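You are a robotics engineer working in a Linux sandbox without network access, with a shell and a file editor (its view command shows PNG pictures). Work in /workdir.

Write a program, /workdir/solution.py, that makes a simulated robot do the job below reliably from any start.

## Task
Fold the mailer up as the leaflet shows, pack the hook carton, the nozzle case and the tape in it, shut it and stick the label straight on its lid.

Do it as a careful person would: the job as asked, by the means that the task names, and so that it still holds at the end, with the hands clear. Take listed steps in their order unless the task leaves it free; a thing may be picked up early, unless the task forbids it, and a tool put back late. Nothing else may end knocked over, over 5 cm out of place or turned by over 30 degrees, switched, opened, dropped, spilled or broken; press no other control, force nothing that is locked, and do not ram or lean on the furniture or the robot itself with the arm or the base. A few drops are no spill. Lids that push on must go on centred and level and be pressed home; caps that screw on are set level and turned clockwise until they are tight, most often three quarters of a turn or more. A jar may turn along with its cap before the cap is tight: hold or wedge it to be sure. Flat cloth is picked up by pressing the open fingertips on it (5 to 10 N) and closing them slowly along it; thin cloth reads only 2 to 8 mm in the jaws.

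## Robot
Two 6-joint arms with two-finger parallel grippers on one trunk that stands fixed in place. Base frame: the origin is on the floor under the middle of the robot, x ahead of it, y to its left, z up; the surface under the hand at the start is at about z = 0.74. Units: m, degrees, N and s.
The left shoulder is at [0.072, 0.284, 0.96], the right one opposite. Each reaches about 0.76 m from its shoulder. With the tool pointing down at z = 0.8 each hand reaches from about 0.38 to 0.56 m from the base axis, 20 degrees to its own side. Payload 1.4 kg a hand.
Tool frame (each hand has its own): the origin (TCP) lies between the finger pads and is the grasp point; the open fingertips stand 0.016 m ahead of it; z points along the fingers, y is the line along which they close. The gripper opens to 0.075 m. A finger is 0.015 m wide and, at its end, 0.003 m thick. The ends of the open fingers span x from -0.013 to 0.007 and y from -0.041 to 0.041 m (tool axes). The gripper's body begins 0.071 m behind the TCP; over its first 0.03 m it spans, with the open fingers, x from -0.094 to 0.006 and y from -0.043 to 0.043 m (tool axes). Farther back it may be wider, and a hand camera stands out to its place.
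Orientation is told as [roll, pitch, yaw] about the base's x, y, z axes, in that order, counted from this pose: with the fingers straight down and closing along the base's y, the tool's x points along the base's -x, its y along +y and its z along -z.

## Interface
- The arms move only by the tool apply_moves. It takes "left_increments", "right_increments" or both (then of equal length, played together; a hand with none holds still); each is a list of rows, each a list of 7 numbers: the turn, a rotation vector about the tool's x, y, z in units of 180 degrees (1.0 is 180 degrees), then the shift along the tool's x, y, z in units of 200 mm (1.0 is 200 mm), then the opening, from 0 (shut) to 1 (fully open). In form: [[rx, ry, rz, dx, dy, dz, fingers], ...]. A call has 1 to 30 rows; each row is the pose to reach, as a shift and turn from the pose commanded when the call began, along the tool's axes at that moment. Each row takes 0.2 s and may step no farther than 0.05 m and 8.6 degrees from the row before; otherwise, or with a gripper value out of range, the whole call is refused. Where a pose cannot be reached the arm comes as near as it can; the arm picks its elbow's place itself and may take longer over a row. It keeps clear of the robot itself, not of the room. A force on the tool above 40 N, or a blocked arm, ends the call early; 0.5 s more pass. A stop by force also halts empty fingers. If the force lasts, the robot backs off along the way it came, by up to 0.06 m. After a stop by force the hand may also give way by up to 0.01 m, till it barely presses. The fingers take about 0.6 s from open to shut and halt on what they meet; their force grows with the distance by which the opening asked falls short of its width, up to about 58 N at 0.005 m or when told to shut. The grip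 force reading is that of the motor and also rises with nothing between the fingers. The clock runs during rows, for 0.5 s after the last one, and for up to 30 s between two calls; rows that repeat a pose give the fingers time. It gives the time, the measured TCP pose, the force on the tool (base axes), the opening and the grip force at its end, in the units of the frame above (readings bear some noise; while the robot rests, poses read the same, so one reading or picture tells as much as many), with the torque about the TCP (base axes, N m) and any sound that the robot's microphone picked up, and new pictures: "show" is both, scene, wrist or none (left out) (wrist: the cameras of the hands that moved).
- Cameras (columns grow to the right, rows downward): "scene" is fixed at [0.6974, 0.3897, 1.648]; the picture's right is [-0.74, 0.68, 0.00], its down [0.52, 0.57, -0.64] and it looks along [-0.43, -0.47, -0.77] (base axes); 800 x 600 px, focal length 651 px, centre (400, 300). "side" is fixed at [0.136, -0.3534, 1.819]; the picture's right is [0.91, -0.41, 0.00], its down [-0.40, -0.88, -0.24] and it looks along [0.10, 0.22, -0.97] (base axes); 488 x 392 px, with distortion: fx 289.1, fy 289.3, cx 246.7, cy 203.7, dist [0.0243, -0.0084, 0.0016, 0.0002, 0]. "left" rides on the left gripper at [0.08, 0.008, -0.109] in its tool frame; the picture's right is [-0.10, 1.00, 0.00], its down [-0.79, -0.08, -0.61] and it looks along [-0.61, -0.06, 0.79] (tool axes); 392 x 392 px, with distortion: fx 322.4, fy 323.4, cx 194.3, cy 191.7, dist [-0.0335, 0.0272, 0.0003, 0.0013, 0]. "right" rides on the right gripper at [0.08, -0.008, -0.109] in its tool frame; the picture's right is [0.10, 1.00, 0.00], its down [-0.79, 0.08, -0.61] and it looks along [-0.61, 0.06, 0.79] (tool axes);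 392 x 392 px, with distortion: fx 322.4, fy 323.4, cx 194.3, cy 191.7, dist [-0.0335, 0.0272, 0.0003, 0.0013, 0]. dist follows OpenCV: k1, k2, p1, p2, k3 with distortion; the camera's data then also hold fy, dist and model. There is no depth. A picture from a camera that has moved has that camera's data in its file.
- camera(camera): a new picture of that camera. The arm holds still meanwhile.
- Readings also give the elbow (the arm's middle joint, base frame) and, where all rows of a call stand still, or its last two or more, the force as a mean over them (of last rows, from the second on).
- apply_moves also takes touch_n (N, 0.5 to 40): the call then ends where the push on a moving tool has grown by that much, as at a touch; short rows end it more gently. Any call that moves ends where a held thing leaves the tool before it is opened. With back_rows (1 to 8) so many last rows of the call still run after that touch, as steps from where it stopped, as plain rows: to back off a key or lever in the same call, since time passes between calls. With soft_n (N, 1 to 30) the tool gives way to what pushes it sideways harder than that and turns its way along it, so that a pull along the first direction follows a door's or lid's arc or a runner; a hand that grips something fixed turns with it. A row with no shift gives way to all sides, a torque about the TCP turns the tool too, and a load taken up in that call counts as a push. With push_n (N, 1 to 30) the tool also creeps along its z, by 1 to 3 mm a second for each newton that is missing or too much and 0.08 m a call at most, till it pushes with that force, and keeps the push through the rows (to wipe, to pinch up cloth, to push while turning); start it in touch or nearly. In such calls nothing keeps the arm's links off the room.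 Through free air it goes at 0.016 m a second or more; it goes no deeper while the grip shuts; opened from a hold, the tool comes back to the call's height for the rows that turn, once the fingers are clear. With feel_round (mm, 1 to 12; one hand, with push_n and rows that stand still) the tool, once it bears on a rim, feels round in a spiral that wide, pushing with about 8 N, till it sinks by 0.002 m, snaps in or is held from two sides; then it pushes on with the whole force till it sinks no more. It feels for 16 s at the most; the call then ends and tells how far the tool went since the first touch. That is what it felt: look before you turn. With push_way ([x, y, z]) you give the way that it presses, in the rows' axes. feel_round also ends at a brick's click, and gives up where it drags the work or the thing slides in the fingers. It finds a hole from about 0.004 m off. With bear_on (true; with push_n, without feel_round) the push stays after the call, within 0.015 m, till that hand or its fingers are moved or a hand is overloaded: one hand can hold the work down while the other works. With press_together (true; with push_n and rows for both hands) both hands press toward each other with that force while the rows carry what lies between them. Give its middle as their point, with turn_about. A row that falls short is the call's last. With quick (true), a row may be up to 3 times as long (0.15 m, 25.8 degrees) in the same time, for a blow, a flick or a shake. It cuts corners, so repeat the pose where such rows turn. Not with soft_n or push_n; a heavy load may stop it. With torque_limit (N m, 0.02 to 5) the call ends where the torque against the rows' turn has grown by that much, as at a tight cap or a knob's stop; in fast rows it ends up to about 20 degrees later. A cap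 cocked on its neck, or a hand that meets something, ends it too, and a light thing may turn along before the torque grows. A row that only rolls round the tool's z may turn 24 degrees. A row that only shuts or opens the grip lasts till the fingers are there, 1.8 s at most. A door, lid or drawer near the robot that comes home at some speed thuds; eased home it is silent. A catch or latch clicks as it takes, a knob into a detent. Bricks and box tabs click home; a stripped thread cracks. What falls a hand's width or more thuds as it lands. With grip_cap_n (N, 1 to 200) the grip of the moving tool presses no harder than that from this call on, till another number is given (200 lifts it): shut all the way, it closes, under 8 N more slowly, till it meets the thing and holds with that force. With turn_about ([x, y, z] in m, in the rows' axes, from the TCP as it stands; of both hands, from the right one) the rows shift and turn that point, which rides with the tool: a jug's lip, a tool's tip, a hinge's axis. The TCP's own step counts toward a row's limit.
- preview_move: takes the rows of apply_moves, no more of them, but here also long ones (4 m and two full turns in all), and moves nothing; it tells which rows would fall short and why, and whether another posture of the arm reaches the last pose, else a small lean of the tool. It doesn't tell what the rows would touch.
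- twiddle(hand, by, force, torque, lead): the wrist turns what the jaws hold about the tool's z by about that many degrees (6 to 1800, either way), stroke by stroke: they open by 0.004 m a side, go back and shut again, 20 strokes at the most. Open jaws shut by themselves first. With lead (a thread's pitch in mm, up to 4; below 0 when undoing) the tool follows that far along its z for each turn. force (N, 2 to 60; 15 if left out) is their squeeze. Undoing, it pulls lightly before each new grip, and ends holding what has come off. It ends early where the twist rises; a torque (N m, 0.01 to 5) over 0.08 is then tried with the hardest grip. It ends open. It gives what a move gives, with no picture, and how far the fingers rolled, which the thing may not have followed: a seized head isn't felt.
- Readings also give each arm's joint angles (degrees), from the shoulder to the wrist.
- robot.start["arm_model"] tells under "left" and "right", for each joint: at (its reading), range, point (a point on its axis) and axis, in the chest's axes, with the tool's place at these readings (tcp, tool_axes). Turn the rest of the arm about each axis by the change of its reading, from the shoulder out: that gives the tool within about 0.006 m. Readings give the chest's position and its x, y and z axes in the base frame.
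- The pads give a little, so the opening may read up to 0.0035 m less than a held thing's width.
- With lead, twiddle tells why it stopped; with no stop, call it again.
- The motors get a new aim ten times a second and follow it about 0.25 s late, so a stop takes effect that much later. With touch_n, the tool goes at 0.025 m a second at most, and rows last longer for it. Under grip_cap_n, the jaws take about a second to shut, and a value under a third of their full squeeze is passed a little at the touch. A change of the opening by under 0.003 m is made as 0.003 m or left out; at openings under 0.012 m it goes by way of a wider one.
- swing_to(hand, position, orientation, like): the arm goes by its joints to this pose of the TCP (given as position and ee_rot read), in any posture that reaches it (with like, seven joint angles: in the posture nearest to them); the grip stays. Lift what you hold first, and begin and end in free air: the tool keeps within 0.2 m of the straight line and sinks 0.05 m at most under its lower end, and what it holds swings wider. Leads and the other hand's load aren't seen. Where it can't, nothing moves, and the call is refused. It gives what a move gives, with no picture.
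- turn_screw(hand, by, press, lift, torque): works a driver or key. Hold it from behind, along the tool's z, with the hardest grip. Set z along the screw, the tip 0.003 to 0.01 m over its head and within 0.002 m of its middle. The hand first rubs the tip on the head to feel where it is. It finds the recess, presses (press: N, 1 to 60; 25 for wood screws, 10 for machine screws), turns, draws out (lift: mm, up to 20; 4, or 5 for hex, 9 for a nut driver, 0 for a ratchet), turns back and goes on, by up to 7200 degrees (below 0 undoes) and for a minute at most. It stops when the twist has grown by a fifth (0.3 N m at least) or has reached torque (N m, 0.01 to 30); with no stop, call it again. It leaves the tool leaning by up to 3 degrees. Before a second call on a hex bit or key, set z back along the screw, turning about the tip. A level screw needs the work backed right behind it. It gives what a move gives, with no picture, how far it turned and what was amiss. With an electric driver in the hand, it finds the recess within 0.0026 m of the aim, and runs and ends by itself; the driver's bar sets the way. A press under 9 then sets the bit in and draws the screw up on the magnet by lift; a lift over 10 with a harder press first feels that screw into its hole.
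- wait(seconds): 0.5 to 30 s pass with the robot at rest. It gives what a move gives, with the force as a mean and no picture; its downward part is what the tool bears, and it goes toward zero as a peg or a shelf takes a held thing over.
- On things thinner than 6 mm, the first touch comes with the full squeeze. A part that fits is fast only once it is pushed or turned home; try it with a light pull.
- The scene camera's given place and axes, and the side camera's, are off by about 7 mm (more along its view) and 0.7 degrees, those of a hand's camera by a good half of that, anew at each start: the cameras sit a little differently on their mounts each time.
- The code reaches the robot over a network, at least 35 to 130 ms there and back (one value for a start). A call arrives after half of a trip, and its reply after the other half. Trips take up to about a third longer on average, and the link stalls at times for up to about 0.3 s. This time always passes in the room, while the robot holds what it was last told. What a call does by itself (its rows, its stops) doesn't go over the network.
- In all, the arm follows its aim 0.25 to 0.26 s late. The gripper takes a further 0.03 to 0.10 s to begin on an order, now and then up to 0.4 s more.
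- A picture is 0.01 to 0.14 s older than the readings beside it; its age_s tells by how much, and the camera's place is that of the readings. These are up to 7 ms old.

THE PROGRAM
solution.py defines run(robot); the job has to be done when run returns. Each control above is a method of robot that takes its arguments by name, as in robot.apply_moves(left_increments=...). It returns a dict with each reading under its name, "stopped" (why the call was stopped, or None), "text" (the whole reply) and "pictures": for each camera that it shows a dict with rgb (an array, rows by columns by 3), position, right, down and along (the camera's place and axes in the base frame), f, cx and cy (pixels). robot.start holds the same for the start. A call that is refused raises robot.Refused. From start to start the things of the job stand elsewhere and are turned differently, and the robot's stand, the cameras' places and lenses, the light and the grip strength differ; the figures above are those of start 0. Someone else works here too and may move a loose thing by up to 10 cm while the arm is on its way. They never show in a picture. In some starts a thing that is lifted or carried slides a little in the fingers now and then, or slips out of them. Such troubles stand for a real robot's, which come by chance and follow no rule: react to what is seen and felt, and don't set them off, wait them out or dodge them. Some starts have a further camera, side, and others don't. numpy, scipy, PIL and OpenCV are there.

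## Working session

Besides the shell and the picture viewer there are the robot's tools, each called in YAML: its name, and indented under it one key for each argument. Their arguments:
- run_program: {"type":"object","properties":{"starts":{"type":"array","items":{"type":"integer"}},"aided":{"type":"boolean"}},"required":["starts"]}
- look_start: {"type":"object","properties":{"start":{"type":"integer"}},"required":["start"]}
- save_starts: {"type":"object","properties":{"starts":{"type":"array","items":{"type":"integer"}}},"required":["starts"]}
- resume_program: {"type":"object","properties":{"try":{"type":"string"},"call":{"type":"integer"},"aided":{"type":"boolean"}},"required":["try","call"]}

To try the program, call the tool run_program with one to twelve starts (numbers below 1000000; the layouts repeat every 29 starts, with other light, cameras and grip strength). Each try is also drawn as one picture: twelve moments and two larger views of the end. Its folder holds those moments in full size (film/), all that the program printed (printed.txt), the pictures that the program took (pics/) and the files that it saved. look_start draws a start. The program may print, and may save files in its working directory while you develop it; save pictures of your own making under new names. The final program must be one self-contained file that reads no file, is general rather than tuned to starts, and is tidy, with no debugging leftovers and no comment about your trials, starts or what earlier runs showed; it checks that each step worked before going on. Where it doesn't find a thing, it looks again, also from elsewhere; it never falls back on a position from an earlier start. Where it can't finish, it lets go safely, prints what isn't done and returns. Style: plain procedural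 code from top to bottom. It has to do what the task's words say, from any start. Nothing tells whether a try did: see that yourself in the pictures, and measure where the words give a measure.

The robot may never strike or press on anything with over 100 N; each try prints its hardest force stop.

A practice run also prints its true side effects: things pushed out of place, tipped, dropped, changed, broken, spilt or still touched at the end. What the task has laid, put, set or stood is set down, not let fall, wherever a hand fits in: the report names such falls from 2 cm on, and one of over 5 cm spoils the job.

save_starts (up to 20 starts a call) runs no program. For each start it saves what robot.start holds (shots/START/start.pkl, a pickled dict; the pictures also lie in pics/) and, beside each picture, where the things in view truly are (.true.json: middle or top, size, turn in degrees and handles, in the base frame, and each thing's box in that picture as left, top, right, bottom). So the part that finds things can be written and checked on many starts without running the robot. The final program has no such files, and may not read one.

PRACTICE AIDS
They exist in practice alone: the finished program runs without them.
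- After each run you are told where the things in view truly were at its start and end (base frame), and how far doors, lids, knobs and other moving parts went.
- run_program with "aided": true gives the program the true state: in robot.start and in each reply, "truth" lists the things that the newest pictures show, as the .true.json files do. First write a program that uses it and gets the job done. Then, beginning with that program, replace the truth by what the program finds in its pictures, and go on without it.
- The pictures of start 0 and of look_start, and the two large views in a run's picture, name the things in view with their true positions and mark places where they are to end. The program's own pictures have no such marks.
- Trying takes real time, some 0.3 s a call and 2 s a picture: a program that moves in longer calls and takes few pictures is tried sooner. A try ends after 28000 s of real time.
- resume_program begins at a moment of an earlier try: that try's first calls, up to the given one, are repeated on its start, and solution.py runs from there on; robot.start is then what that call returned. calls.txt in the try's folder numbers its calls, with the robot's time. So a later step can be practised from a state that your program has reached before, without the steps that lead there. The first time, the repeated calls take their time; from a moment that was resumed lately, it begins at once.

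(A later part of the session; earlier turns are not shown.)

```bash
cd /workdir && cat src/d_model.py src/d_see.py
```

```text
# ---------------------------------------------------------------- the mailer as hinged panels

def both_sides(half):
    return half + [(u, -v) for u, v in half[::-1]]


# Each panel: the one it hangs on, the way from its crease to its end, how far out that crease lies, and its
# outline in the flat blank (mm). Side panels are given for the left and mirrored.
MIDDLE_PANELS = {
    "front": ("base", (-1, 0), 54, both_sides([(-54, 90), (-118.5, 90), (-118.5, 10), (-113, 8.5), (-109.5, 4)])),
    "back": ("base", (1, 0), 54, both_sides([(54, 90), (118.5, 90)])),
    "lid": ("back", (1, 0), 118.5, both_sides([(118.5, 82.5), (223, 82.5)])),
    "flap": ("lid", (1, 0), 223, both_sides([(223, 77.5), (263, 77.5), (272.6, 74.4), (279.5, 67.4), (282.8, 58)]))}
SIDE_PANELS = {
    "front ear": ("front", 90, [(-116.5, 90), (-114.8, 115.3), (-100.6, 139.5), (-60, 139.5), (-56, 90)]),
    "back ear": ("back", 90, [(56, 90), (60, 139.5), (100.6, 139.5), (114.8, 115.3), (116.5, 90)]),
    "wing": ("lid", 82.5, [(120, 82.5), (127.4, 102.8), (135.4, 113.6), (148.6, 126.4), (165.3, 138), (196.8, 138),
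                           (217, 82.5)]),
    "outer": ("base", 93.3, [(-55.1, 93.3), (-55.1, 158.4), (55.1, 158.4), (55.1, 93.3)]),
    "top": ("outer", 158.4, [(-51.2, 158.4), (-51.2, 165.1), (51.2, 165.1), (51.2, 158.4)]),
    "inner": ("top", 165.1, [(-51, 165.1), (-47.8, 227.3), (47.8, 227.3), (51, 165.1)])}
PANELS = {"base": (None, None, 0, both_sides([(-54, 93.3), (54, 93.3)])), **MIDDLE_PANELS}
for _hand in HANDS:
    for _name, (_parent, _crease, _outline) in SIDE_PANELS.items():
        PANELS[_hand + " " + _name] = (_parent if _parent in PANELS else _hand + " " + _parent, (0, SIGN[_hand]),
                                       _crease, [(u, v * SIGN[_hand]) for u, v in _outline[::SIGN[_hand]]])


def placings(folds):
    """For each panel the turn and shift (mm) that take it from the flat blank to its place in the mailer's frame."""
    placed = {"base": (np.eye(3), np.zeros(3))}
    for name, (parent, way, crease, _) in list(PANELS.items())[1:]:
        R, p = placed[parent]
        hinge = np.array([way[0] * crease, way[1] * crease, 1.5])
        fold = turn([way[1], -way[0], 0], folds.get(name, 0))
        placed[name] = R @ fold, p + R @ (hinge - fold @ hinge)
    return placed


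def grip(panel, folds, uv, slant, opening=0.0):
    """Stop that pinches a left panel at a point of the flat blank.

    Seen on the flat blank, the hand comes from the left, or by the slant from the lid's side.
    """
    R, p = placings(folds)[panel]
    back = R @ [np.sin(np.radians(slant)), np.cos(np.radians(slant)), 0]
    return R @ np.r_[uv, 1.5] + p, np.column_stack([np.cross(R[:, 2], back), -R[:, 2], -back]), opening


# ---------------------------------------------------------------- seeing the mailer

HINGES = list(PANELS)[1:]
Edges = namedtuple("Edges", "panel flat pixels out free weight")


def panel_tables():
    """A map of the flat blank that tells the panel at each mm, and points along all panels' outlines."""
    flat, marks = np.full((440, 500), -1, np.int8), []
    for index, (*_, outline) in enumerate(PANELS.values()):
        corners = np.array(outline, float)
        cv2.fillPoly(flat, [np.int32((corners + [130, 250])[:, ::-1] * 16)], index, shift=4)
        sense = np.sign(cv2.contourArea(np.float32(corners), oriented=True))
        for a, b in zip(corners, np.roll(corners, -1, 0)):
            count, along = int(np.linalg.norm(b - a) / 5), unit(b - a)
            marks += [(index, *(a + (b - a) * (k + 0.5) / count), 1.5, sense * along[1], -sense * along[0], 0)
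                      for k in range(count)]
    marks = np.array(marks)
    return flat, np.int32(marks[:, 0]), marks[:, 1:4], marks[:, 4:]


FLAT_MAP, MARK_PANEL, MARK_AT, MARK_OUT = panel_tables()


def panels_at(state):
    """Turn and shift (mm) of each panel, from the mailer's x, y, z, roll, pitch and yaw and its folds."""
    axes = turn(Z, state[5]) @ turn([state[3], state[4], 0], 1)
    R, p = map(np.array, zip(*placings(dict(zip(HINGES, state[6:]))).values()))
    return axes @ R, p @ axes.T + state[:3] + [0, 0, TABLE * 1000]


def first_hit(panels, eye, targets):
    """For the ray to each target: how far before it the first panel lies (mm), and the target's height over that."""
    R, p = panels
    start, end = np.einsum("pi,pij->pj", eye - p, R)[:, None], (targets - p[:, None]) @ R
    part = (1.5 - start[..., 2]) / (end[..., 2] - start[..., 2] + 1e-9)
    u, v = (np.clip(start[..., k] + part * (end[..., k] - start[..., k]) + shift + 0.5, 0, size - 1).astype(int)
            for k, shift, size in zip((0, 1), (130, 250), FLAT_MAP.shape))
    part = np.where((FLAT_MAP[u, v] == np.arange(len(R))[:, None]) & (part > 0), part, np.inf)
    height = np.abs(end[part.argmin(0), np.arange(len(targets)), 2] - 1.5)
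    return (1 - part.min(0)) * np.linalg.norm(targets - eye, axis=1), height


def block(xs, ys, zs):
    return np.array([(x, y, z) for x in xs for y in ys for z in zs]) / 1000


def robot_mask(view):
    """Where in the picture the arms may hide something."""
    mask = np.zeros(view.rgb.shape[:2], np.uint8)
    for hand, (p, R, opening) in view.hands.items():
        half = opening * 500
        parts = [np.vstack([block((-8, 8), (s * half - s, s * (half + 4)), [17]),
                            block((-38, 8), (s * half - s, s * (half + 13)), [-16]),
                            block((-64, 8), (s * half - s, s * (half + 25)), [-45, -70])]) for s in (1, -1)]
        parts.append(block((-96, 10), (-52, 52), (-105, -60)))
        if hand != view.name:
            parts += [block((-75, -13), (-31, 31), (-205, -100)), block((-10, 98), (-18, 18), (-135, -102))]
            chain = arm_chain(hand, joints(hand, p, R))[0]
            for centre in np.vstack([np.linspace(a, b, 6) for a, b in zip(chain, chain[1:])]):
                depth = (centre - view.camera.p) @ view.camera.R[:, 2]
                if depth > 0.08 and view.name not in HANDS:
                    cv2.circle(mask, np.int32(project(view.camera, centre)).tolist(), int(0.048 * view.camera.focal[0] / depth), 1, -1)
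        for part in parts:
            points = part @ R.T + p
            points = points[(points - view.camera.p) @ view.camera.R[:, 2] > 0.01]
            if len(points) > 2:
                cv2.fillConvexPoly(mask, cv2.convexHull(np.int32(project(view.camera, points))), 1)
    return cv2.dilate(mask, np.ones((7, 7) if view.name in HANDS else (5, 5), np.uint8)) > 0


def layers(view):
    """The picture's warmth and brightness, blank where the arms are."""
    smooth = cv2.GaussianBlur(np.float32(view.rgb), (0, 0), 0.7)
    smooth[robot_mask(view)] = np.nan
    return np.dstack([smooth[..., 0] - smooth[..., 2], smooth.mean(-1)])


def card_colour(warm, light):
    return np.clip((warm / (light + 10) - 0.22) / 0.15, 0, 1)


def seen_edges(camera, panels, marks):
    """Those marks that lie on an outline of the card as this camera sees it."""
    panel, eye = MARK_PANEL[marks], camera.p * 1000
    R, p = panels[0][panel], panels[1][panel]
    points, outward = np.einsum("nij,nj->ni", R, MARK_AT[marks]) + p, np.einsum("nij,nj->ni", R, MARK_OUT[marks])
    rays, along = points - eye, np.cross(outward, R[:, :, 2])
    face = -np.sign((outward * rays).sum(1) * (R[:, :, 2] * rays).sum(1))[:, None]
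    points += 1.5 * face * R[:, :, 2]
    aside = np.cross(along, rays)
    aside *= np.sign((aside * (outward + face * R[:, :, 2])).sum(1, keepdims=True)) / np.linalg.norm(aside, axis=1)[:, None]
    wide = 1 + 2 * np.linalg.norm(rays, axis=1, keepdims=True) / camera.focal[0]
    before, height = first_hit(panels, eye, np.vstack([points - aside, points + 2.5 * aside, points - wide * aside]))
    (inside, outside, farther), (own, gap, _) = before.reshape(3, -1), height.reshape(3, -1)
    free = np.isinf(outside)
    pixels = project(camera, points / 1000)
    step = project(camera, (points + along) / 1000) - pixels
    length = np.linalg.norm(step, axis=1) + 1e-9
    out = np.c_[-step[:, 1], step[:, 0]] / length[:, None]
    out *= np.sign(((project(camera, (points + aside) / 1000) - pixels) * out).sum(1, keepdims=True))
    keep = ((inside < 0) | (own < 2.6)) & (free | (outside < 0) & (gap > 5))
    keep &= np.isfinite(farther) & (rays @ camera.R[:, 2] > 40)
    edges = Edges(panel, MARK_AT[marks] + 1.5 * face * Z, pixels, out, free, np.minimum(1, length * 1.5))
    return Edges(*(field[keep] for field in edges))


def find_edges(picture, edges, span):
    """Search across each edge for so many pixels: where the card ends, and how clearly (0 to 1; nan where hidden)."""
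    if not len(edges.pixels):
        return np.zeros(0), np.zeros(0)
    offsets, along = np.arange(-span - 3, span + 3.01, 0.5), edges.out[:, ::-1] * [-1, 1]
    line = edges.pixels[:, None] + offsets[:, None] * edges.out[:, None]
    warm, light = np.mean([cv2.remap(picture, np.float32(line + k * along[:, None]), None, cv2.INTER_LINEAR,
                                     borderValue=(np.nan,) * 4) for k in (-1.5, 0, 1.5)], 0).transpose(2, 0, 1)
    card = card_colour(warm, light)
    ending = (warm[:, 4:-8] - warm[:, 8:-4]) / (0.14 * light[:, :-12] + 5) * card[:, :-12] * (1 - 0.7 * card[:, 12:])
    shading = np.abs(np.log((light[:, 4:-8] + 10) / (light[:, 8:-4] + 10))) / 0.1 * card[:, :-12] * card[:, 12:]
    response = np.maximum(ending, np.tanh(shading / 1.5) * np.where(edges.free, 0.6, 1)[:, None])
    hidden = np.isnan(response[:, len(offsets) // 2 - 6])
    shift, strength = peak(np.nan_to_num(response) * (1 - 0.2 * (offsets[6:-6] / span) ** 2), offsets[6:-6])
    return shift, np.where(hidden, np.nan, np.clip(strength, 0, 1))


def agreement(cameras, pictures, state, marks, span=2):
    """How many of the marks' edges the pictures show, less a share of those that they ought to show."""
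    panels, total = panels_at(state), 0
    for camera, picture in zip(cameras, pictures):
        edges = seen_edges(camera, panels, marks)
        total += np.nansum(edges.weight * (find_edges(picture, edges, span)[1] - np.where(edges.free, 0.45, 0.35)))
    return total


def fit_mailer(views, guess, doubt):
    """The mailer's state that puts its edges on those in the pictures, from a guess and its doubt.

    Each camera may be a little off. Gives the state and the share of its outline that was found.
    """
    pictures, count, marks = [layers(view) for view in views], len(guess), np.arange(len(MARK_AT))
    sizes = np.concatenate([doubt] + [[2] * 3 + [0.5] * 3 if view.name in HANDS else [1] * 3 + [0.03] * 3 for view in views])
    x = np.zeros(len(sizes))

    def cameras(x):
        return [nudged(view.camera, change) for view, change in zip(views, x[count:].reshape(-1, 6))]

    def settle(x, reach):
        panels, matches, shares = panels_at(guess + x[:count]), [], np.zeros(2)
        for camera, picture in zip(cameras(x), pictures):
            edges = seen_edges(camera, panels, marks)
            scale = camera.focal[0] / max(200, np.linalg.norm(panels[1][0] - camera.p * 1000))
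            span = max(2, round(reach * scale))
            shift, strength = find_edges(picture, edges, span)
            use = (strength > 0.4) & (edges.free | (reach < 7))
            noise = np.hypot(0.4, np.where(edges.free, 0.5, 1.2) * scale) + (span - 2) / 4
            matches.append((edges.panel[use], edges.flat[use], (edges.pixels + shift[:, None] * edges.out)[use],
                            (edges.out * (np.sqrt(strength * edges.weight) / noise)[:, None])[use]))
            shares += (edges.free & use).sum(), (edges.free & ~np.isnan(strength)).sum()

        def misses(x):
            R, p = panels_at(guess + x[:count])
            return np.concatenate([
                ((project(camera, (np.einsum("nij,nj->ni", R[panel], flat) + p[panel]) / 1000) - found) * out).sum(1)
                for camera, (panel, flat, found, out) in zip(cameras(x), matches)])

        return robust_steps(misses, x, np.diag(4 / sizes ** 2), 1.0, 2)[0], shares[0] / max(shares[1], 40)

    def scan(x, hinge):
        index, below = 6 + HINGES.index(hinge), {hinge}
        for name, (parent, *_) in PANELS.items():
            below |= {name} if parent in below else set()
        moved = marks[np.isin(MARK_PANEL, [list(PANELS).index(name) for name in below])]
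        changes = np.r_[-108:-20:4, -20:20:1 if hinge in ("back", "lid") else 2, 20:109:4]
        changes = changes[np.abs(guess[index] + changes - 45) < 75]
        moved, views_now, trial = moved[::1 + len(moved) // 150], cameras(x), np.tile(x, (len(changes), 1))
        trial[:, index] = changes
        merit = [agreement(views_now, pictures, guess + row[:count], moved) for row in trial]
        return trial[np.argmax(merit - 12 * changes ** 2 / (changes ** 2 + 400))]

    for reach in (24, 16, 10, 6, 4):
        x, share = settle(x, reach)
    for hinge in HINGES:
        if doubt[6 + HINGES.index(hinge)] > 4:
            x = scan(x, hinge)
    for reach in (5, 3, 2, 2):
        x, share = settle(x, reach)
    return guess + x[:count], share


def search_mailer(views, state):
    """The state shifted and turned to where most of the mailer lies on card in the pictures."""
    R, p = (part[MARK_PANEL] for part in panels_at(state))
    origin = np.r_[state[:2], 0]
    points = (np.einsum("nij,nj->ni", R, MARK_AT - 5 * MARK_OUT) + p - origin)[::5]
    shifts = np.array([(x, y, 0) for x in range(-128, 129, 8) for y in range(-128, 129, 8)])
    cards, best = [np.nan_to_num(card_colour(*layers(view).transpose(2, 0, 1)), nan=0.5) for view in views], (0, state)
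    for yaw in range(-40, 41, 5):
        moved = (points @ turn(Z, yaw).T + shifts[:, None] + origin) / 1000
        score = sum(cv2.remap(card, np.float32(project(view.camera, moved)), None, cv2.INTER_NEAREST, borderValue=0.5).mean(1)
                    for view, card in zip(views, cards))
        if score.max() > best[0]:
            best = score.max(), state + np.r_[shifts[score.argmax()], 0, 0, yaw, np.zeros(len(HINGES))]
    return best[1]


VIEWPOINTS = {"side": ((-30, 165, 140), stance(-60, 5, 22), 75), "front": ((-70, 72, 160), stance(0, 28, 0), 75),
              "above": ((-25, 45, 150), stance(-90, 5, 8), 75), "lid": ((0, 85, 150), stance(-90, 5, -8), 75)}


def locate(*hands, worked=(), viewpoint="side"):
    """Bring these hands' cameras to the mailer and measure its pose and folds. Gives the views by name.

    Worked holds the folds that were just made, with the angles that they should have.
    """
    S.folds.update(worked)
    doubt = np.r_[10, 10, 0.7, 1, 1, 4, [0.1 if hinge in S.locked else 8 if hinge in worked else
                                         3 if abs(S.folds[hinge]) > 4 else 1 for hinge in HINGES]]
    for _ in range(3):
        if hands:
            travel({hand: at(hand, *VIEWPOINTS[viewpoint]) for hand in hands})
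        views = [look(name) for name in (*S.fixed, *HANDS)]
        guess = np.r_[S.pose[:2] * 1000, 0, 0, 0, S.pose[2], [S.folds[hinge] for hinge in HINGES]]
        state, share = fit_mailer(views, guess, doubt)
        if share < 0.75:
            print("wide search, share %.2f" % share)  #dev
            wide = fit_mailer(views, search_mailer(views, guess), np.where(doubt == 3, 8, doubt))
            state, share = max((state, share), wide, key=lambda fit: fit[1])
        S.share, S.state = share, state  #dev
        if share > 0.55:
            S.pose, S.folds = np.r_[state[:2] / 1000, state[5]], dict(zip(HINGES, state[6:]))
            if np.linalg.norm(state[:2] - guess[:2]) < 45:
                return {view.name: view for view in views}
    raise Failed("the mailer is not seen as it should be")
```

```bash
cd /workdir && cat src/e_walls.py src/f_sides.py
```

```text
# ---------------------------------------------------------------- front and back wall

def ear_grip(wall, angle, bend, slant, opening=0.0, back=0.0):
    """Stop that pinches the ear of the front or back wall, the hand slanting toward the wall's upper edge."""
    s = 1 if wall == "back" else -1
    uv = np.array([92 * s, 113]) + back * turn(Z, -s * slant)[:2, 1]
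    return grip("left %s ear" % wall, {wall: angle, "left %s ear" % wall: bend}, uv, s * slant, opening)


def carry(hand, way, **options):
    """Go through (mailer's pose, stop) pairs, taking the mailer along."""
    waypoints = []
    for pose, stop in way:
        S.pose = np.array(pose, float)
        waypoints.append(at(hand, *stop))
    move({hand: waypoints}, **options)


def pinches_card(hand):
    return 0.0008 < S.last[hand + "_opening"] < 0.014


def take_ear(wall, slant):
    """Pry the right ear of a flat wall off the table and pinch it."""
    u, ear = 78 if wall == "back" else -78, "right %s ear" % wall
    pin = stance(-90, 5 if wall == "back" else 15, 20)
    point, axes, _ = ear_grip(wall, 0, 45, slant)
    locate("left")
    hold("left", u, 55, pin)
    locate("right")
    for _ in range(3):
        if S.folds[ear] < 14:
            lift_edge("right", u, 139.5, 49.5)
        higher = max(3, polar(S.folds[ear], 49.5)[1] - point[2])
        trace("right", [(point + [0, 55, 35], axes, 34), (point + [0, 52, higher], axes, 34)])
        if trace("right", [(point + [0, 26, higher], axes, 34), (point + [0, 0, 3], axes, 34)], step=0.013):
            trace("right", [(point, axes, 0)], rest=3)
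            rep("ear", "right")  #dev
            if pinches_card("right"):
                trace("left", [((u, 55, 70), pin)])
                return park("left")
        trace("right", [(point + [0, 12, 5], axes, 34), (point + [0, 52, 10], axes, 34)])
        locate("right", worked={ear: 22})
    raise Failed("the %s wall's ear is not caught" % wall)


def raise_back_wall(y):
    """Carry the blank by the ear to where the hand has room, take a new grip and fold the wall well over."""
    trace("right", [ear_grip("back", angle, 50, 0) for angle in (0, 15, 30, 42, 54)], step=0.015)
    carry("right", [((0.35, y, -15), ear_grip("back", 54, 50, 0))], step=0.015)
    pause(2)
    trace("right", [ear_grip("back", 40, 45, 0), ear_grip("back", 26, 34, 0)], step=0.015)
    trace("right", [ear_grip("back", 26, 34, 0, 20)], rest=2)
    locate("left", worked={"back": 23, "right back ear": 28})
    park("left")
    trace("right", [ear_grip("back", 24, 40, 40, 20)])
    trace("right", [ear_grip("back", 24, 40, 40)], rest=3)
    rep("ear", "right")  #dev
    way = [((x, y, yaw), ear_grip("back", angle, bend, 40)) for angle, bend, x, yaw in [
        (40, 48, 0.35, -12), (60, 40, 0.36, -8), (80, 20, 0.38, -4), (100, 0, 0.39, 0), (120, -8, 0.39, 0),
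        (135, -12, 0.39, 0), (143, -13, 0.39, 0)]]
    carry("right", way, step=0.015)
    pause(3)
    carry("right", way[:2:-1] + [((max(0.43, S.edge + 0.105), y, 13 + 50 * y), ear_grip("back", 86, 10, 40))], step=0.015)
    trace("right", [ear_grip("back", 86, 10, 40, 25)], rest=3)
    trace("right", [ear_grip("back", 86, 10, 40, 25, 55)])
    trace("right", [((-5, 195, 115), stance(-20, 12, 18), 55)])
    locate("right", worked={"back": 77, "right back ear": 3, "right wing": -10})
    if S.folds["back"] < 60:
        raise Failed("the back wall does not stand")


def raise_front_wall(y):
    """Fold the front wall over by its ear, stand it upright and hand it to the left hand."""
    way = [((x, y, yaw + 50 * y), ear_grip("front", angle, bend, 45)) for angle, bend, x, yaw in [
        (30, 45, 0.43, 14), (60, 30, 0.41, 14), (80, 15, 0.39, 14), (100, 3, 0.37, 14), (120, -6, 0.35, 18)]]
    carry("right", way, step=0.015)
    pause(5)
    carry("right", [way[-2], ((S.home, y, 0), ear_grip("front", 92, 15, 45))], step=0.015)
    locate("left", worked={"front": 90, "right front ear": 10, "back": 72})
    if S.folds["front"] < 55:
        raise Failed("the front wall does not stand")
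    take_front_wall("left")
    let_go("right", 25, 55)
    trace("right", [((-60, 190, 130), stance(0, 3, 25), 25)])


def raise_walls():
    take_ear("back", 0)
    y = free_y("walls", [(0.35, -15), (0.43, 14), (0.35, 18)], -0.11, 0.09)
    raise_back_wall(y)
    take_ear("front", 45)
    raise_front_wall(y)


# ---------------------------------------------------------------- ears and side walls

def let_go(hand, opening, back):
    """Take the load off, open the jaws so wide and draw them back so far (mm)."""
    p, R = where(hand)
    go(hand, p, R)
    go(hand, p, R, opening / 1000, rest=2, grip_cap_n=200)
    go(hand, p - R[:, 2] * back / 1000, R)


def turned(hand, point, axis, angle):
    """Waypoint that turns the hand about a line of the mailer's frame."""
    origin, frame = frame_of(S.pose)
    centre, spin, (p, R) = origin + frame @ point / 1000, turn(frame @ axis, angle), aim(hand)
    return centre + spin @ (p - centre), spin @ R, S.opening[hand]


def tilt_front_wall(hand, angle):
    move({hand: [turned(hand, [-54, 0, 1.5], Y, angle - S.folds["front"])]}, swing=3)
    S.folds["front"] = angle


def shift_mailer(hand, pose):
    """Take the load off the mailer, which this hand holds, and slide it to a new pose."""
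    for _ in range(2):
        go(hand, *where(hand))
    p, R = where(hand)
    spin = turn(Z, pose[2] - S.pose[2])
    go(hand, frame_of(pose)[0] + spin @ (p - frame_of(S.pose)[0]), spin @ R, step=0.015, swing=4)
    S.pose = np.array(pose, float)
    go(hand, *where(hand))


def take_front_wall(hand):
    angle = S.folds["front"]
    ahead, z = polar(angle, 46.5)
    point, axes = np.array([-54 - ahead, 60, z]), stance(-90, 90 - angle, 26)
    trace(hand, [(point - 60 * axes[:, 2] + [0, 0, 50], axes, 45), (point - 50 * axes[:, 2], axes, 45)])
    trace(hand, [(point, axes, 45)], step=0.02)
    trace(hand, [(point, axes, 0)], rest=3)
    if not pinches_card(hand):
        raise Failed("the front wall is not caught")


def insist(hand, stop, most=30):
    """Make up for what the arm gives under a springy load at this stop."""
    for _ in range(2):
        extra = -lag(hand)
        trace(hand, [(stop[0] + extra * min(1, most / np.linalg.norm(extra)), *stop[1:])], step=0.01)


EAR_STANCES = {"back": {0: (0, 0, 52), 45: (5, 5, 56), 80: (20, 32, 48), 105: (22, 48, 30), 138: (15, 48, 28)},
               "front": {0: (-45, 20, 20), 45: (0, 25, 35), 90: (-15, 28, 35), 138: (-60, 10, 45)}}


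def fold_ear(hand, wall, peak):
    """Push an ear round from behind with the shut fingertips, so far that it springs back to square.

    They slide toward the ear's end meanwhile, so that their friction keeps the wall drawn upright.
    """
    def stop(bend, along, off=5):
        R, p = placings({wall: upright, "left %s ear" % wall: bend})["left %s ear" % wall]
        stances = EAR_STANCES[wall]
        angles = [np.interp(bend, list(stances), column) for column in zip(*stances.values())]
        return R @ [85 if wall == "back" else -83, 90 + along, -off] + p, stance(*angles), 0

    upright = S.folds[wall] if wall == "front" else (S.folds[wall] + 85) / 2
    first = min(S.folds["%s %s ear" % (hand, wall)], 60)
    point, axes, _ = stop(first, 30, off=22)
    trace(hand, [(point + [0, 40, 70], axes), (point + [0, 35, 5], axes), (point, axes)])
    way = [stop(bend, np.interp(bend, [0, 70, peak], [32, 28, 40])) for bend in np.linspace(first, peak, 10)]
    trace(hand, way, step=0.015)
    insist(hand, way[-1])
    pause(3)
    trace(hand, [stop(125, 43), stop(105, 48), stop(90, 52), stop(70, 45, off=14)], step=0.015)
    point, axes, _ = stop(70, 45, off=14)
    trace(hand, [(point + [0, 45, 60], axes)])


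LOCKED_SIDE = {"outer": 89.6, "top": 81, "inner": 98.5, "front ear": 89.5, "back ear": 89.5}


def on_inner_wall(outer, roll, along, u=0.0):
    """Point on the outer face of the left inner wall, so far from its crease."""
    R, p = placings({"left outer": outer, "left top": roll / 2, "left inner": roll / 2})["left inner"]
    return R @ [u, 165.1 + along, 0] + p


def leaning(out, ahead):
    """Axes of a tool that points ahead and keeps its pads level along u."""
    return turn(X, -out) @ stance(0, ahead)


def raise_side(hand):
    """Take the flat side panel up by its cut edge and crease its outer wall, which springs half way back."""
    def edge(out, z):
        return (0, 227.3 + out, z), stance(0, 3, 8), 55, 1

    def face(outer, roll, along, out, ahead, opening):
        return on_inner_wall(outer, roll, along) + [0, 0, floor - 1], leaning(out, ahead), opening, 1

    trace(hand, [((20, 220, 130), stance(0, 3, 25), 55), edge(10, 50)])
    floor = feel_table(hand, edge(10, 0))
    trace(hand, [edge(9, floor - 0.5), edge(-14, floor - 0.5)], step=0.005)
    trace(hand, [face(3, 10, 48, 8, 3, 55), face(8, 20, 48, 12, 3, 55), face(15, 25, 48, 20, 3, 55)], step=0.02)
    trace(hand, [face(30, 30, 48, 35, 10, 55), face(45, 30, 48, 40, 15, 50), face(60, 30, 48, 40, 20, 45),
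                 face(75, 30, 48, 40, 25, 45), face(90, 35, 48, 40, 25, 45)], step=0.02)
    trace(hand, [face(60, 20, 48, 40, 20, 45), face(30, 10, 55, 45, 15, 55), face(25, 0, 90, 45, 15, 55)], step=0.02)


def pinch_ears(hand):
    """Stand the back wall up by its ear, then take both ears of this side where their ends meet.

    A light pinch that slides down them draws the back wall the rest of the way.
    """
    def on_ear(angle, v, opening, back=0):
        R, p = placings({"back": angle})["back"]
        axes = turn(Y, 90 - angle) @ leaning(0, 44)
        return R @ [81, v, 23] + p - back * axes[:, 2], axes, opening

    axes, angle = leaning(0, 40), S.folds["back"]
    trace(hand, [((0, 190, 170), leaning(20, 25), 28), ((-5, 94, 130), leaning(0, 30), 28)])
    if angle < 80:
        trace(hand, [on_ear(angle, 94, 28, 60)])
        trace(hand, [on_ear(angle, 94, 28)], step=0.02)
        trace(hand, [on_ear(angle, 91, 0)], rest=3)
        trace(hand, [on_ear(a, 90, 0) for a in np.linspace(angle, 92, 5)[1:]])
        trace(hand, [on_ear(88, 92, 28)], rest=2)
        locate(worked={"back": 78, hand + " back ear": 78})
    else:
        trace(hand, [((14, 94, 80), axes, 28)])
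    trace(hand, [((11, 93, 22), axes, 28)], step=0.015)
    trace(hand, [((11, 90, 22), axes, 0)], rest=6, grip_cap_n=8)
    level = where(hand)[0][2] - (86.5 - S.folds["back"]) / 900
    for _ in range(6):
        missing = where(hand)[0][2] - level
        if missing < 0.001:
            break
        go(hand, aim(hand)[0] - Z * (missing + 0.001), aim(hand)[1], step=0.004)
    locate(worked={"back": 87, hand + " back ear": 91, hand + " front ear": 91})
    go(hand, *aim(hand), rest=3, grip_cap_n=200)
    lean_on(hand)


def straddle_side(hand):
    """Push the side wall up and over the ears, and open the jaws astride it. Tells whether it stayed upright.

    The inner finger keeps moving inward while the jaws open, or its friction would drag the wall back out.
    """
    def face(outer, roll, along, out, ahead):
        axes = leaning(out, ahead)
        return on_inner_wall(outer, max(roll, bent), along, -10) + 3 * axes[:, 1], axes, 0, -1

    bent = S.folds[hand + " top"] + S.folds[hand + " inner"] - 8
    under = face(np.clip(S.folds[hand + " outer"] - 17, 8, 25), 3, 45, 50, 15)
    clear = under[0][1] + 24
    trace(hand, [((-10, clear, 120), leaning(40, 15), 0), ((-10, clear, under[0][2] + 2), leaning(50, 15), 0), under])
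    trace(hand, [face(25, 8, 45, 50, 15), face(45, 15, 45, 50, 15), face(70, 20, 40, 45, 20), face(90, 35, 35, 35, 28),
                 face(90, 60, 34, 18, 28), face(90, 80, 34, -4, 28)], step=0.02)
    trace(hand, [((-10, v, 77), leaning(-8, 28), opening, -1) for v, opening in np.linspace((57, 10), (41, 70), 7)], rest=1)
    trace(hand, [((-10, 43, 58), leaning(0, 28), 68, -1)], step=0.008)
    rep("astride", hand)  #dev
    return lag(hand)[1] < 8


def roll_side(hand):
    """Roll the side wall in and squeeze it. A light pinch that slides down then draws the tabs home."""
    axes = leaning(0, 28)
    for _ in range(3):
        if straddle_side(hand):
            break
        trace(hand, [((-10, 110, 130), axes, 68)])
        locate(hand, worked={hand + " outer": 40, hand + " top": 55, hand + " inner": 5})
    else:
        raise Failed("the %s side wall does not stay up" % hand)
    trace(hand, [((-10, 49, 43), axes, 56, -1)], step=0.008)
    trace(hand, [((-8, v, z), axes, opening, -1) for v, z, opening in ((59, 31, 42), (73, 22, 26))], step=0.008)
    S.heard.clear()
    for u, z in ((-8, 24), (0, 18), (-12, 20), (0, 16)):
        trace(hand, [((u, 90, z), axes, 0)], rest=3, grip_cap_n=200)
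        rep("squeezed", hand)  #dev
        if pinches_card(hand):
            trace(hand, [((u, 90, z - 2), axes, 0)], rest=3, grip_cap_n=10)
            trace(hand, [((u, 90, 2), axes, 0)], step=0.004)
        if "click" in S.heard:
            locked = {hand + " " + panel: angle for panel, angle in LOCKED_SIDE.items()}
            S.folds.update(locked, front=89.5, back=89)
            return S.locked.update(locked)
        trace(hand, [((u, 86, 26), axes, 30)], step=0.008)
    raise Failed("the %s side wall does not lock" % hand)


def hold_side(hand):
    """Pinch the finished side wall, the hand leaning well back out of the other one's way."""
    axes = leaning(0, 44)
    trace(hand, [((-5, 90, 20), leaning(0, 28), 24)], rest=2, grip_cap_n=200)
    trace(hand, [((8, 90, 22), axes, 24)])
    trace(hand, [((8, 90, 22), axes, 0)], rest=3)
    lean_on(hand)


def prepare_side(hand):
    """Fold both ears of a side in and take its wall off the table, while the other hand holds the front wall."""
    locate(hand, worked={"front": 81})
    for wall in ("back", "front"):
        ear = "%s %s ear" % (hand, wall)
        for peak in (146, 154, 160):
            fold_ear(hand, wall, peak)
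            locate(hand, worked={ear: 79, "back": 65})
            if S.folds[ear] > 67:
                break
        else:
            raise Failed("the %s does not stay in" % ear)
    for _ in range(3):
        raise_side(hand)
        locate(hand, worked={hand + " outer": 43, hand + " top": 6})
        if S.folds[hand + " outer"] > 25:
            return
    raise Failed("the %s side wall does not come up" % hand)


def prepare_sides():
    tilt_front_wall("left", 82)
    shift_mailer("left", (S.home, free_y("right side", [(S.home, 0)], -0.09, 0.12), 0))
    lean_on("left")
    prepare_side("right")
    park("right")
    shift_mailer("left", (S.home, free_y("left side", [(S.home, 0)], -0.15, 0.06), 0))
    locate("right")
    take_front_wall("right")
    let_go("left", 45, 70)
    lean_on("right")
    prepare_side("left")


def lock_sides():
    tilt_front_wall("right", 87)
    locate("left", worked={"front": 87})
    pinch_ears("left")
    let_go("right", 45, 70)
    locate("right", worked={"front": 88})
    roll_side("right")
    hold_side("right")
    let_go("left", 28, 80)
    locate("left")
    roll_side("left")
    let_go("left", 30, 80)
    park("left")
    shift_mailer("right", (0.39, free_y("box", [(0.39, 0)], -0.01, 0.04), 0))
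    let_go("right", 30, 80)
    locate("right")
    park("right")
```

```bash
cd /workdir && cat src/g_pack.py src/h_lid.py src/i_label.py src/z_run.py
```

```text
# ---------------------------------------------------------------- packing

# Length and width of each thing, and where along v it goes (mm).
GOODS = {"hook carton": (75, 48, 50), "nozzle case": (62, 40, 0), "tape": (49, 49, -50)}
BESIDE = (-40, 215, 125)  # where the hand passes the standing lid on its way between tray and mailer
Grasp = namedtuple("Grasp", "p R lean by_ends width over")


def heading_of(place):
    return np.degrees(np.arctan2(place[1] + 0.3, place[0] - 0.06))


def choose_grasp(name, place):
    """A way to take a thing at this x, y and yaw by two sides, and the place from which the hand then sees it.

    The hand leans as it has to under the standing lid; the less it leans, the nearer to its end it takes the thing.
    Where need be it comes a little askew, and the jaws turn the thing straight. The last resort is an upright hand.
    """
    yaws = [heading_of(place) + k for k in (0, 20, -20, 40, -40, 65, -65, 90, -90)] if name == "tape" else [place[2], place[2] + 180]
    choices = []
    for skews, leans in (((0,), (32, 36, 40, 28, 24)), ((12, -12, 22, -22), (32, 40, 48, 24)),
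                         ((0, 12, -12, 22, -22), (18, 12)), ((0, -12, 12), (0,))):
        choices += [(yaw, skew, lean, False) for skew in skews for lean in leans for yaw in yaws]
        if name == "nozzle case" and skews == (0,):
            choices += [(yaw + 90, 0, lean, True) for lean in (32, 36, 40, 24, 16) for yaw in yaws]
    grasps = []
    for yaw, skew, lean, by_ends in choices:
        R, ahead = turn(Z, yaw + skew) @ stance(0, lean), min(2, 1.3 * lean - 39) - 0.4 * (GOODS[name][0] - 62)
        ahead = 4 if name == "tape" or by_ends or not lean else ahead
        tip = np.r_[place[:2], TABLE + 0.01] + ahead / 1000 * turn(Z, yaw)[:, 0]
        for sight in (turn(Z, yaw + skew) @ stance(0, angle) for angle in (lean, lean / 2, 0)):
            grasps.append(Grasp(tip - R @ TIP, R, lean, by_ends, GOODS[name][0 if by_ends else 1], (tip - 0.115 * sight[:, 2], sight)))
    return within_reach("right", [([(grasp.p, grasp.R), grasp.over], grasp) for grasp in grasps], name)


def holds(grasp):
    return abs(S.last["right_opening"] * 1000 - grasp.width + 1) < 6


def pick(name):
    """Find a thing, take it gently by two sides and lift it. Gives the grasp, or None if it was missed.

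    A thing that only an upright hand reaches is just turned across the arm's way, for the next attempt.
    """
    place = search(name)
    for _ in range(4):
        grasp = choose_grasp(name, place)
        travel({"right": (*grasp.over, JAW)})
        before, (score, place) = place, spot(look("right"), name, place, 0.13, 0.001)
        print("close look %.2f" % score, None if place is None else (place - before) * [1000, 1000, 1])  #dev
        if score < 0.5:
            park("right")
            place = search(name)
        elif np.linalg.norm((place - before)[:2]) < 0.015:
            break
    grasp = choose_grasp(name, place)
    judge(name, place)  #dev
    p, R, opening = grasp.p, grasp.R, min(JAW, grasp.width / 1000 + 0.027)
    travel({"right": (*grasp.over, JAW)})
    go("right", p + Z * 0.025, R, opening, step=0.025)
    go("right", p, R, step=0.008)
    go("right", p, R, 0, rest=6, grip_cap_n=12)
    rep("gripped %d %s" % (grasp.lean, grasp.by_ends), "right")  #dev
    if not grasp.lean:
        R = turn(Z, heading_of(place) - 55) @ DOWN
        go("right", p + Z * 0.002, R)
    elif holds(grasp):
        go("right", p + Z * 0.04, R, step=0.015)
        go("right", *grasp.over)
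        return grasp if holds(grasp) else None
    go("right", *aim("right"), opening, rest=2)
    go("right", p + Z * 0.1, R)
    return None


def put_in(name, grasp):
    """Set the held thing on the mailer's floor. Beside a wall the hand leans away from it."""
    v, opening = -GOODS[name][2], grasp.width + 6
    axes = stance(-90, 0, grasp.lean) if grasp.by_ends else leaning(-v / 4.7, grasp.lean)
    u = 0 if grasp.by_ends else min(8, 1.3 * grasp.lean - 35)
    travel({"right": at("right", BESIDE, axes)})
    trace("right", [((u - 15, v * 0.6, 110), axes)])
    if holds(grasp):
        trace("right", [((u, v * 0.7, 60), axes), ((u, v, 25), axes)], step=0.015)
        trace("right", [((u, v, 13), axes)], step=0.005)
        rep("down", "right")  #dev
        trace("right", [((u, v, 13), axes, opening)], rest=2)
        trace("right", [((u, v, 32), axes, opening)], step=0.008)
        trace("right", [((u - 3, v * 0.7, 60), axes, opening), ((u - 15, v * 0.6, 115), axes, opening)])


def is_packed(name, views):
    score, place = max((spot(view, name, S.pose, 0.11, 0.002) for view in views.values()), key=lambda found: found[0])
    print("packed", name, "%.2f" % score, None if place is None else local(np.r_[place[:2], TABLE])[:2])  #dev
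    return score > 0.4 and (np.abs((place - S.pose)[:2] @ turn(Z, S.pose[2])[:2, :2]) < [0.035, 0.068]).all()


def pack():
    for name in GOODS:
        for _ in range(5):
            grasp = pick(name)
            if grasp:
                put_in(name, grasp)
            packed = grasp and is_packed(name, locate("right", viewpoint="above"))
            park("right")
            if packed:
                break
        else:
            raise Failed("the %s does not get into the mailer" % name)
        show_items()  #dev


# ---------------------------------------------------------------- the lid

LID = 67.5  # height of the shut lid, mm
SHUT = {"back": 90.5, "lid": 90, "flap": 89, "left wing": 89, "right wing": 89}


def on_lid(lid, flap, u, v):
    """Point on the outer face of the lid or its flap, from its place on the flat blank."""
    R, p = placings({"back": 90, "lid": lid, "flap": flap})["lid" if u < 223 else "flap"]
    return R @ [u, v, 0] + p


def lid_lean():
    """How far the lid has come from upright toward shut."""
    return S.folds["back"] + S.folds["lid"] - 90


def take_side(hand):
    """Pinch a finished side wall from above."""
    axes = leaning(0, 48)
    travel({hand: at(hand, (-32, 135, 110), leaning(15, 30), 26)})
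    trace(hand, [((-26, 90, 84), leaning(0, 44), 26)])
    trace(hand, [((-14, 90, 48), axes, 26)], step=0.015)
    trace(hand, [((-14, 90, 48), axes, 0)], rest=3, grip_cap_n=200)
    if not pinches_card(hand):
        raise Failed("the %s side wall is not caught" % hand)


def leave_side(hand):
    let_go(hand, 26, 0)
    trace(hand, [((-26, 90, 82), leaning(0, 44), 26), ((-32, 135, 110), leaning(15, 30), 26)], step=0.025)


def crease_flap():
    """Pinch the flap and fold it right over, so that it springs back to about square.

    The lid is tipped back meanwhile, as the hand cannot point upward.
    """
    def stop(lid, flap, opening=0, back=0):
        point, axes, _ = grip("flap", {"back": 90, "lid": lid, "flap": flap}, (254, 50), 35)
        return point - back * axes[:, 2], axes @ turn(Z, 180), opening

    lid, flap = lid_lean(), S.folds["flap"]
    travel({"right": at("right", *stop(lid, flap, 45, 60))})
    trace("right", [stop(lid, flap, 45)], step=0.02)
    trace("right", [stop(lid, flap)], rest=3, grip_cap_n=200)
    trace("right", [stop(-15, 30), stop(-30, 70), stop(-44, 110), stop(-53, 135), stop(-54, 140)], swing=5)
    peek("peak", "scene", *HANDS)  #dev
    pause(4)
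    trace("right", [stop(-44, 115), stop(-25, 90), stop(0, 80)], swing=5)
    trace("right", [stop(0, 80, 24)], rest=2)
    trace("right", [stop(-4, 80, 24, 55)])


def crease_wing(hand):
    """Pinch a wing and fold it square; it springs half way back."""
    def stop(bend, opening, back=0):
        point, axes, _ = grip("left wing", {"back": 90, "lid": lid, "left wing": bend}, (176, 120), 22)
        return point - back * axes[:, 2], axes, opening

    lid, first = lid_lean(), max(S.folds[hand + " wing"], -8) + 2
    travel({hand: at(hand, *stop(first + 3, 56, 50))})
    trace(hand, [stop(first, 56)], step=0.02)
    trace(hand, [stop(first, 0)], rest=3, grip_cap_n=200)
    trace(hand, [stop(bend, 0) for bend in np.linspace(first, 96, 8)], rest=6)
    trace(hand, [stop(72, 0), stop(52, 0)])
    trace(hand, [stop(52, 24)], rest=2)
    trace(hand, [stop(52, 24, 45)])


def flatten_wing(hand, gap):
    """Push a creased wing in with one finger and squeeze it toward the lid, so that it springs back to square."""
    def stop(v, opening, off=1):
        return R @ [168, v, -off] + p, axes, opening, 1

    folds = {"back": 90, "lid": lid_lean()}
    R, p = placings(folds)["lid"]
    axes = grip("left wing", folds, (176, 120), 22)[1]
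    travel({hand: at(hand, *stop(158, 34, -55))})
    trace(hand, [stop(142, 34, 9)])
    trace(hand, [stop(84, 34, 9), stop(68, 32, 4), stop(59, 28)], step=0.012)
    trace(hand, [stop(58, gap)], rest=6)
    peek("squeezed", "scene", hand)  #dev
    trace(hand, [stop(60, 30), stop(74, 36, 4), stop(125, 36, 7)], step=0.015)


def fold_wing(hand):
    """Fold a wing till it stays about square; a wing that stands out would catch on the side wall."""
    wing = hand + " wing"
    locate(hand, viewpoint="front")
    for gap in (11, 11, 9.5, 8):
        if S.folds[wing] < 35:
            crease_wing(hand)
            locate(hand, worked={wing: 50}, viewpoint="front")
        if S.folds[wing] >= 35:
            flatten_wing(hand, gap)
            locate(hand, worked={wing: 83}, viewpoint="front")
        if S.folds[wing] > 79.5:
            return
    raise Failed("the %s does not stay in" % wing)


def crease_lid():
    locate("left")
    take_side("left")
    shift_mailer("left", (0.45, free_y("box", [(0.45, 0)], -0.09, 0.01), 0))
    lean_on("left", 20)
    locate("right", viewpoint="front")
    for _ in range(2):
        crease_flap()
        locate("right", worked={"flap": 76, "lid": -5}, viewpoint="front")
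        if S.folds["flap"] > 55:
            break
    else:
        raise Failed("the flap does not stay folded")
    shift_mailer("left", (0.405, free_y("box", [(0.405, 0)], 0.005, 0.05), 0))
    lean_on("left")
    fold_wing("right")
    take_side("right")
    leave_side("left")
    shift_mailer("right", (0.405, free_y("wings", [(0.405, 0)], -0.15, 0.03), 0))
    lean_on("right")
    fold_wing("left")


def astride(lid, flap, ahead, along=42, slack=0):
    """Stop with the near fingertip on the flap, so far from its crease, and the far finger on the lid."""
    axes = stance(-90, ahead, 0) @ turn(Y, -np.interp(lid + flap, [70, 150], [35, 15]))
    front, ridge = on_lid(lid, flap, 223 + along, 0), on_lid(lid, 0, 222.9, 0)
    down = on_lid(lid, 0, 221.9, 0) - ridge
    back = ridge + down * ((front - ridge) @ axes[:, 2]) / (down @ axes[:, 2]) * (ahead < lid)
    return front, axes, (back - front) @ axes[:, 1] + slack, -1


def on_ridge(lid, u, ahead, opening, down=0):
    """Stop with the far finger's tip on the lid."""
    return on_lid(lid, 0, u, 0) - [0, 0, down], stance(-90, ahead, 0) @ turn(Y, -15), opening, 1


def shut_lid(hand):
    """Hold the flap folded under between the jaws, swing the lid down, let the flap out and press the lid home.

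    Tells whether the fingers got down to the box's rim.
    """
    first = lid_lean()
    least = np.clip(first, 0, 46)
    point, *rest = astride(first, np.clip(S.folds["flap"], 70, 82), least, slack=10)
    travel({hand: at(hand, point + [0, 110, 15], stance(-90, least, 42), *rest[1:])})
    trace(hand, [(point + [0, 0, 12], *rest)], step=0.02)
    for lid, flap, ahead, *more in ((1, 90, -3, 42, 7), (5, 102, -6, 42, 4), (8, 115, -3), (14, 118, 20),
                                    (27, 118, 34), (40, 118, 44), (52, 118, 46), (63, 118, 46, 38)):
        trace(hand, [astride(max(lid, first), flap, max(ahead, least - 6), *more)], step=0.008, swing=5)
        peek("%d %d" % (lid, flap), "scene", hand)  #dev
    trace(hand, [on_ridge(68, 203, 30, 45, 2)], step=0.008, swing=5)
    trace(hand, [on_ridge(72, 203, 12, 45, 2)], step=0.008, swing=5)
    peek("72", "scene", hand)  #dev
    trace(hand, [on_ridge(90, 203, 5, 45, 4)], step=0.004)
    bear_down(13, hand)
    pause(2)
    peek("home", "scene", hand)  #dev
    home = tip_height(hand) < LID
    trace(hand, [on_ridge(90, 203, 5, 45, -12)], step=0.004)
    trace(hand, [on_ridge(90, 203, 5, 45, -110)], step=0.015)
    return home


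def close():
    """A lid whose flap missed the box springs half open again."""
    park("left")
    shift_mailer("right", (0.42, np.clip(S.pose[1], -0.08, -0.02), -17))
    leave_side("right")
    for _ in range(3):
        locate("right", worked={"flap": 76}, viewpoint="front")
        home = shut_lid("right")
        S.folds.update(SHUT)
        locate("right", worked={"lid": 90})
        if lid_lean() > 70:
            break
    if not home or lid_lean() <= 70:
        raise Failed("the lid does not go home")
    S.folds.update(SHUT)
    S.locked.update(SHUT)


# ---------------------------------------------------------------- the label

LABEL_PLACE = -20  # v of the label's middle on the lid, mm


def label_grip(dip, slant, u, v, z, opening=0.0, roll=0.0):
    """Stop for the lower pad, with the jaws over and under the label's near edge.

    The hand slants in from the left, and the plane between its jaws dips toward the label's far edge.
    """
    axes = turn(X, roll) @ turn(Y, dip) @ turn(Z, -slant) @ np.column_stack([-Y, -Z, X])
    return np.array([u, v, z], float), axes, opening, 1


def on_corner(dip, back=0):
    """Place along u and height of the pinch when the label's near strip is bent up by the dip."""
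    out, z = polar(dip, 17 + back)
    return -15 - out, z - 1.5


def choose_scoop(place):
    """Dip and slant at which the left hand reaches the label, and a stop from which it sees it."""
    choices = []
    for dips, slants in (((35, 45, 30, 55), (20, 25, 30, 15, 10)), ((45, 55, 65), (20, 30, 38, 45))):
        for dip, slant in ((dip, slant) for dip in dips for slant in slants):
            stops = [label_grip(dip, slant, u, v, FEEDER + z, opening, roll) for u, v, z, opening, roll in (
                (-60, 15, 60, 40, 0), (-62, 40, -8, 30, 0), (-30, 40, 10, 30, 0), (-30, 40, 80, 0, 24))]
            choices.append(([at("left", *stop, pose=place) for stop in stops], (dip, slant, stops[0])))
    return within_reach("left", choices, "label")


def find_label():
    """The label's x, y and yaw and its height (mm) as the left hand sees them, and that hand's dip and slant."""
    place = search("label")
    for _ in range(4):
        dip, slant, stop = choose_scoop(place)
        travel({"left": at("left", *stop, pose=place)})
        S.tag = "find label"  #dev
        view = look("left")
        score, seen = spot(view, "label", place, 0.16, 0.002)
        seen, level, share = fit_label(view, seen, FEEDER) if score > 0.4 else (place, 0, 0)
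        print("label %.2f share %.2f level %.1f" % (score, share, level), (seen - place) * [1000, 1000, 1], dip, slant)  #dev
        judge("label", seen)  #dev
        if share < 0.4:
            park("left")
            place = search("label")
        elif (np.abs(seen - place) < [0.015, 0.015, 8]).all():
            return seen, level, dip, slant
        else:
            place = seen
    raise Failed("the label is not seen well enough")


def take_label():
    """Scoop up the label's free left corner, pinch it and peel the label off sideways. Gives the hand's slant."""
    place, level, dip, slant = find_label()

    def stop(u, v, z, opening=0.0, roll=0.0):
        return label_grip(dip, slant, u, v, level + z, opening, roll)

    opening, (u, z) = np.interp(dip, [35, 65], [26, 42]), on_corner(dip)
    under = min(-36, -43.5 + 8 / np.tan(np.radians(dip)))
    trace("left", [stop(-62, 44, 30, opening), stop(-62, 44, -8, opening)], place, step=0.015)
    trace("left", [stop(under, 40, -8, opening)], place, step=0.008)
    trace("left", [stop(under, 40, -2, opening), stop(u, 40, z, opening)], place, step=0.005)
    trace("left", [stop(u, 40, z)], place, rest=3, grip_cap_n=200)
    lab("shut", "left")  #dev
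    way = [stop(*([0, line, 0] + turn(X, roll) @ [u, 40 - line, z]), roll=roll)
           for roll, line in ((8, 28), (16, 25), (24, 15), (24, -10), (24, -50), (24, -150))]
    trace("left", way, place, step=0.005, swing=3)
    lab("off", "left", "scene")  #dev
    return slant


def label_error(held):
    """How far the label lies from its place on the lid (u, v in mm, yaw) as the right hand sees both from above."""
    view = look("right")
    guess = np.r_[S.pose[:2] * 1000, 0, 0, 0, S.pose[2], [S.folds[hinge] for hinge in HINGES]]
    state, _ = fit_mailer([view], guess, np.r_[8, 8, 3, 1, 1, 3, np.full(len(HINGES), 0.3)])
    axes = turn(Z, state[5])[:2, :2]
    wanted = np.r_[(state[:2] + axes @ [0.5, LABEL_PLACE]) / 1000, state[5]]
    seen, level, share = fit_label(view, wanted, LID + state[2] + 1, held)
    error = np.r_[(seen - wanted)[:2] @ axes * 1000, seen[2] - wanted[2]]
    print("label error", error, "level %.1f share %.2f" % (level - state[2], share), (state - guess)[:6])  #dev
    lab("   ")  #dev
    return error if share > 0.4 else None


def lay_label(slant):
    """Rest the label's far edge on the lid and slide it straight, pin that edge and draw the lower finger out.

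    Laid flat it would stick at once. Tells whether there was a label in the hand.
    """
    def stop(u, v, z, opening=0.0):
        return label_grip(30, slant, u, v, LID + 8 + z, opening)

    (u, z), (out, up) = on_corner(30), on_corner(30, 40)
    origin, axes = frame_of(S.pose)
    place = np.r_[(origin + axes @ [-0.001, LABEL_PLACE / 1000, 0])[:2], S.pose[2]]
    travel({"left": at("left", *stop(u, 40, 80), pose=place), "right": at("right", *VIEWPOINTS["lid"])})
    trace("left", [stop(u, 40, z)], place, step=0.008)
    S.tag = "laid"  #dev
    for attempt in range(5):
        error = label_error(held=True)
        if error is None and not attempt:
            trace("left", [stop(u, 40, 80)], place)
            return False
        if error is None or (np.abs(error) < [1.5, 3, 1.2]).all():
            break
        place = place - np.r_[axes[:2, :2] @ error[:2] / 1000, error[2]]
        trace("left", [stop(u, 40, z)], place, step=0.004, swing=2)
    pin = stance(0, 10, 22)
    travel({"right": at("right", (32, 50, 110), pin, 0)})
    trace("right", [((32, 40, LID + 8), pin)], step=0.012)
    trace("right", [((32, 40, LID - 2), pin)], step=0.004)
    bear_down(12, "right")
    rep("pinned", "right")  #dev
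    lab("pinned", "scene")  #dev
    trace("left", [stop(u, 40, z - 5, 12)], place, rest=3)
    trace("left", [stop(out, 40, up - 7, 12)], place, step=0.005)
    lab("free", "scene")  #dev
    trace("left", [stop(out, 80, 70, 12)], place)
    park("left")
    return True


def press_label():
    """Dab the label down all over, from its far edge to its near one; wiping would drag the box along."""
    axes, depth = stance(0, 10, 10), LID - lag("right")[2]
    way = [((32, 40, LID + 12), axes)]
    for u, columns in ((32, 1), (0, -1), (-30, 1)):
        for v in (60, 40, 20, 0, -20)[::columns]:
            way += [((u, v, z), axes) for z in (LID + 8, depth, depth, depth, LID + 8)]
    trace("right", way, step=0.02)
    trace("right", [((-40, 60, LID + 70), axes)])


def label():
    for _ in range(3):
        park(*HANDS)
        if lay_label(take_label()):
            break
    else:
        raise Failed("the label is not caught")
    press_label()
    locate("right", viewpoint="lid")
    error = label_error(held=False)
    park("right")
    if error is None or abs(error[2]) > 5:
        raise Failed("the label does not lie straight on the lid")


# ---------------------------------------------------------------- the job

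def withdraw():
    """Let go of whatever the hands hold and take them clear."""
    for hand in HANDS:
        try:
            let_go(hand, min(75, S.last[hand + "_opening"] * 1000 + 20), 50)
            p, R = aim(hand)
            go(hand, np.r_[p[:2], max(p[2], TABLE + 0.16)], R)
            park(hand)
        except S.robot.Refused:
            print("The %s hand could not be taken clear." % hand)


def run(robot):
    steps = [(find_mailer, "finding the mailer"), (raise_walls, "raising the front and back wall"),
             (prepare_sides, "folding the ears in"), (lock_sides, "locking the side walls"), (pack, "packing"),
             (crease_lid, "folding the flap and the wings"), (close, "shutting the lid"), (label, "labelling")]
    begin(robot)
    for index, (step, _) in enumerate(steps):
        try:
            step()
        except (Failed, robot.Refused) as reason:
            withdraw()
            print("Stopped: %s. Not done: %s." % (reason, ", ".join(name for _, name in steps[index:])))
            return
    print("The mailer is folded, packed, shut and labelled.")
```

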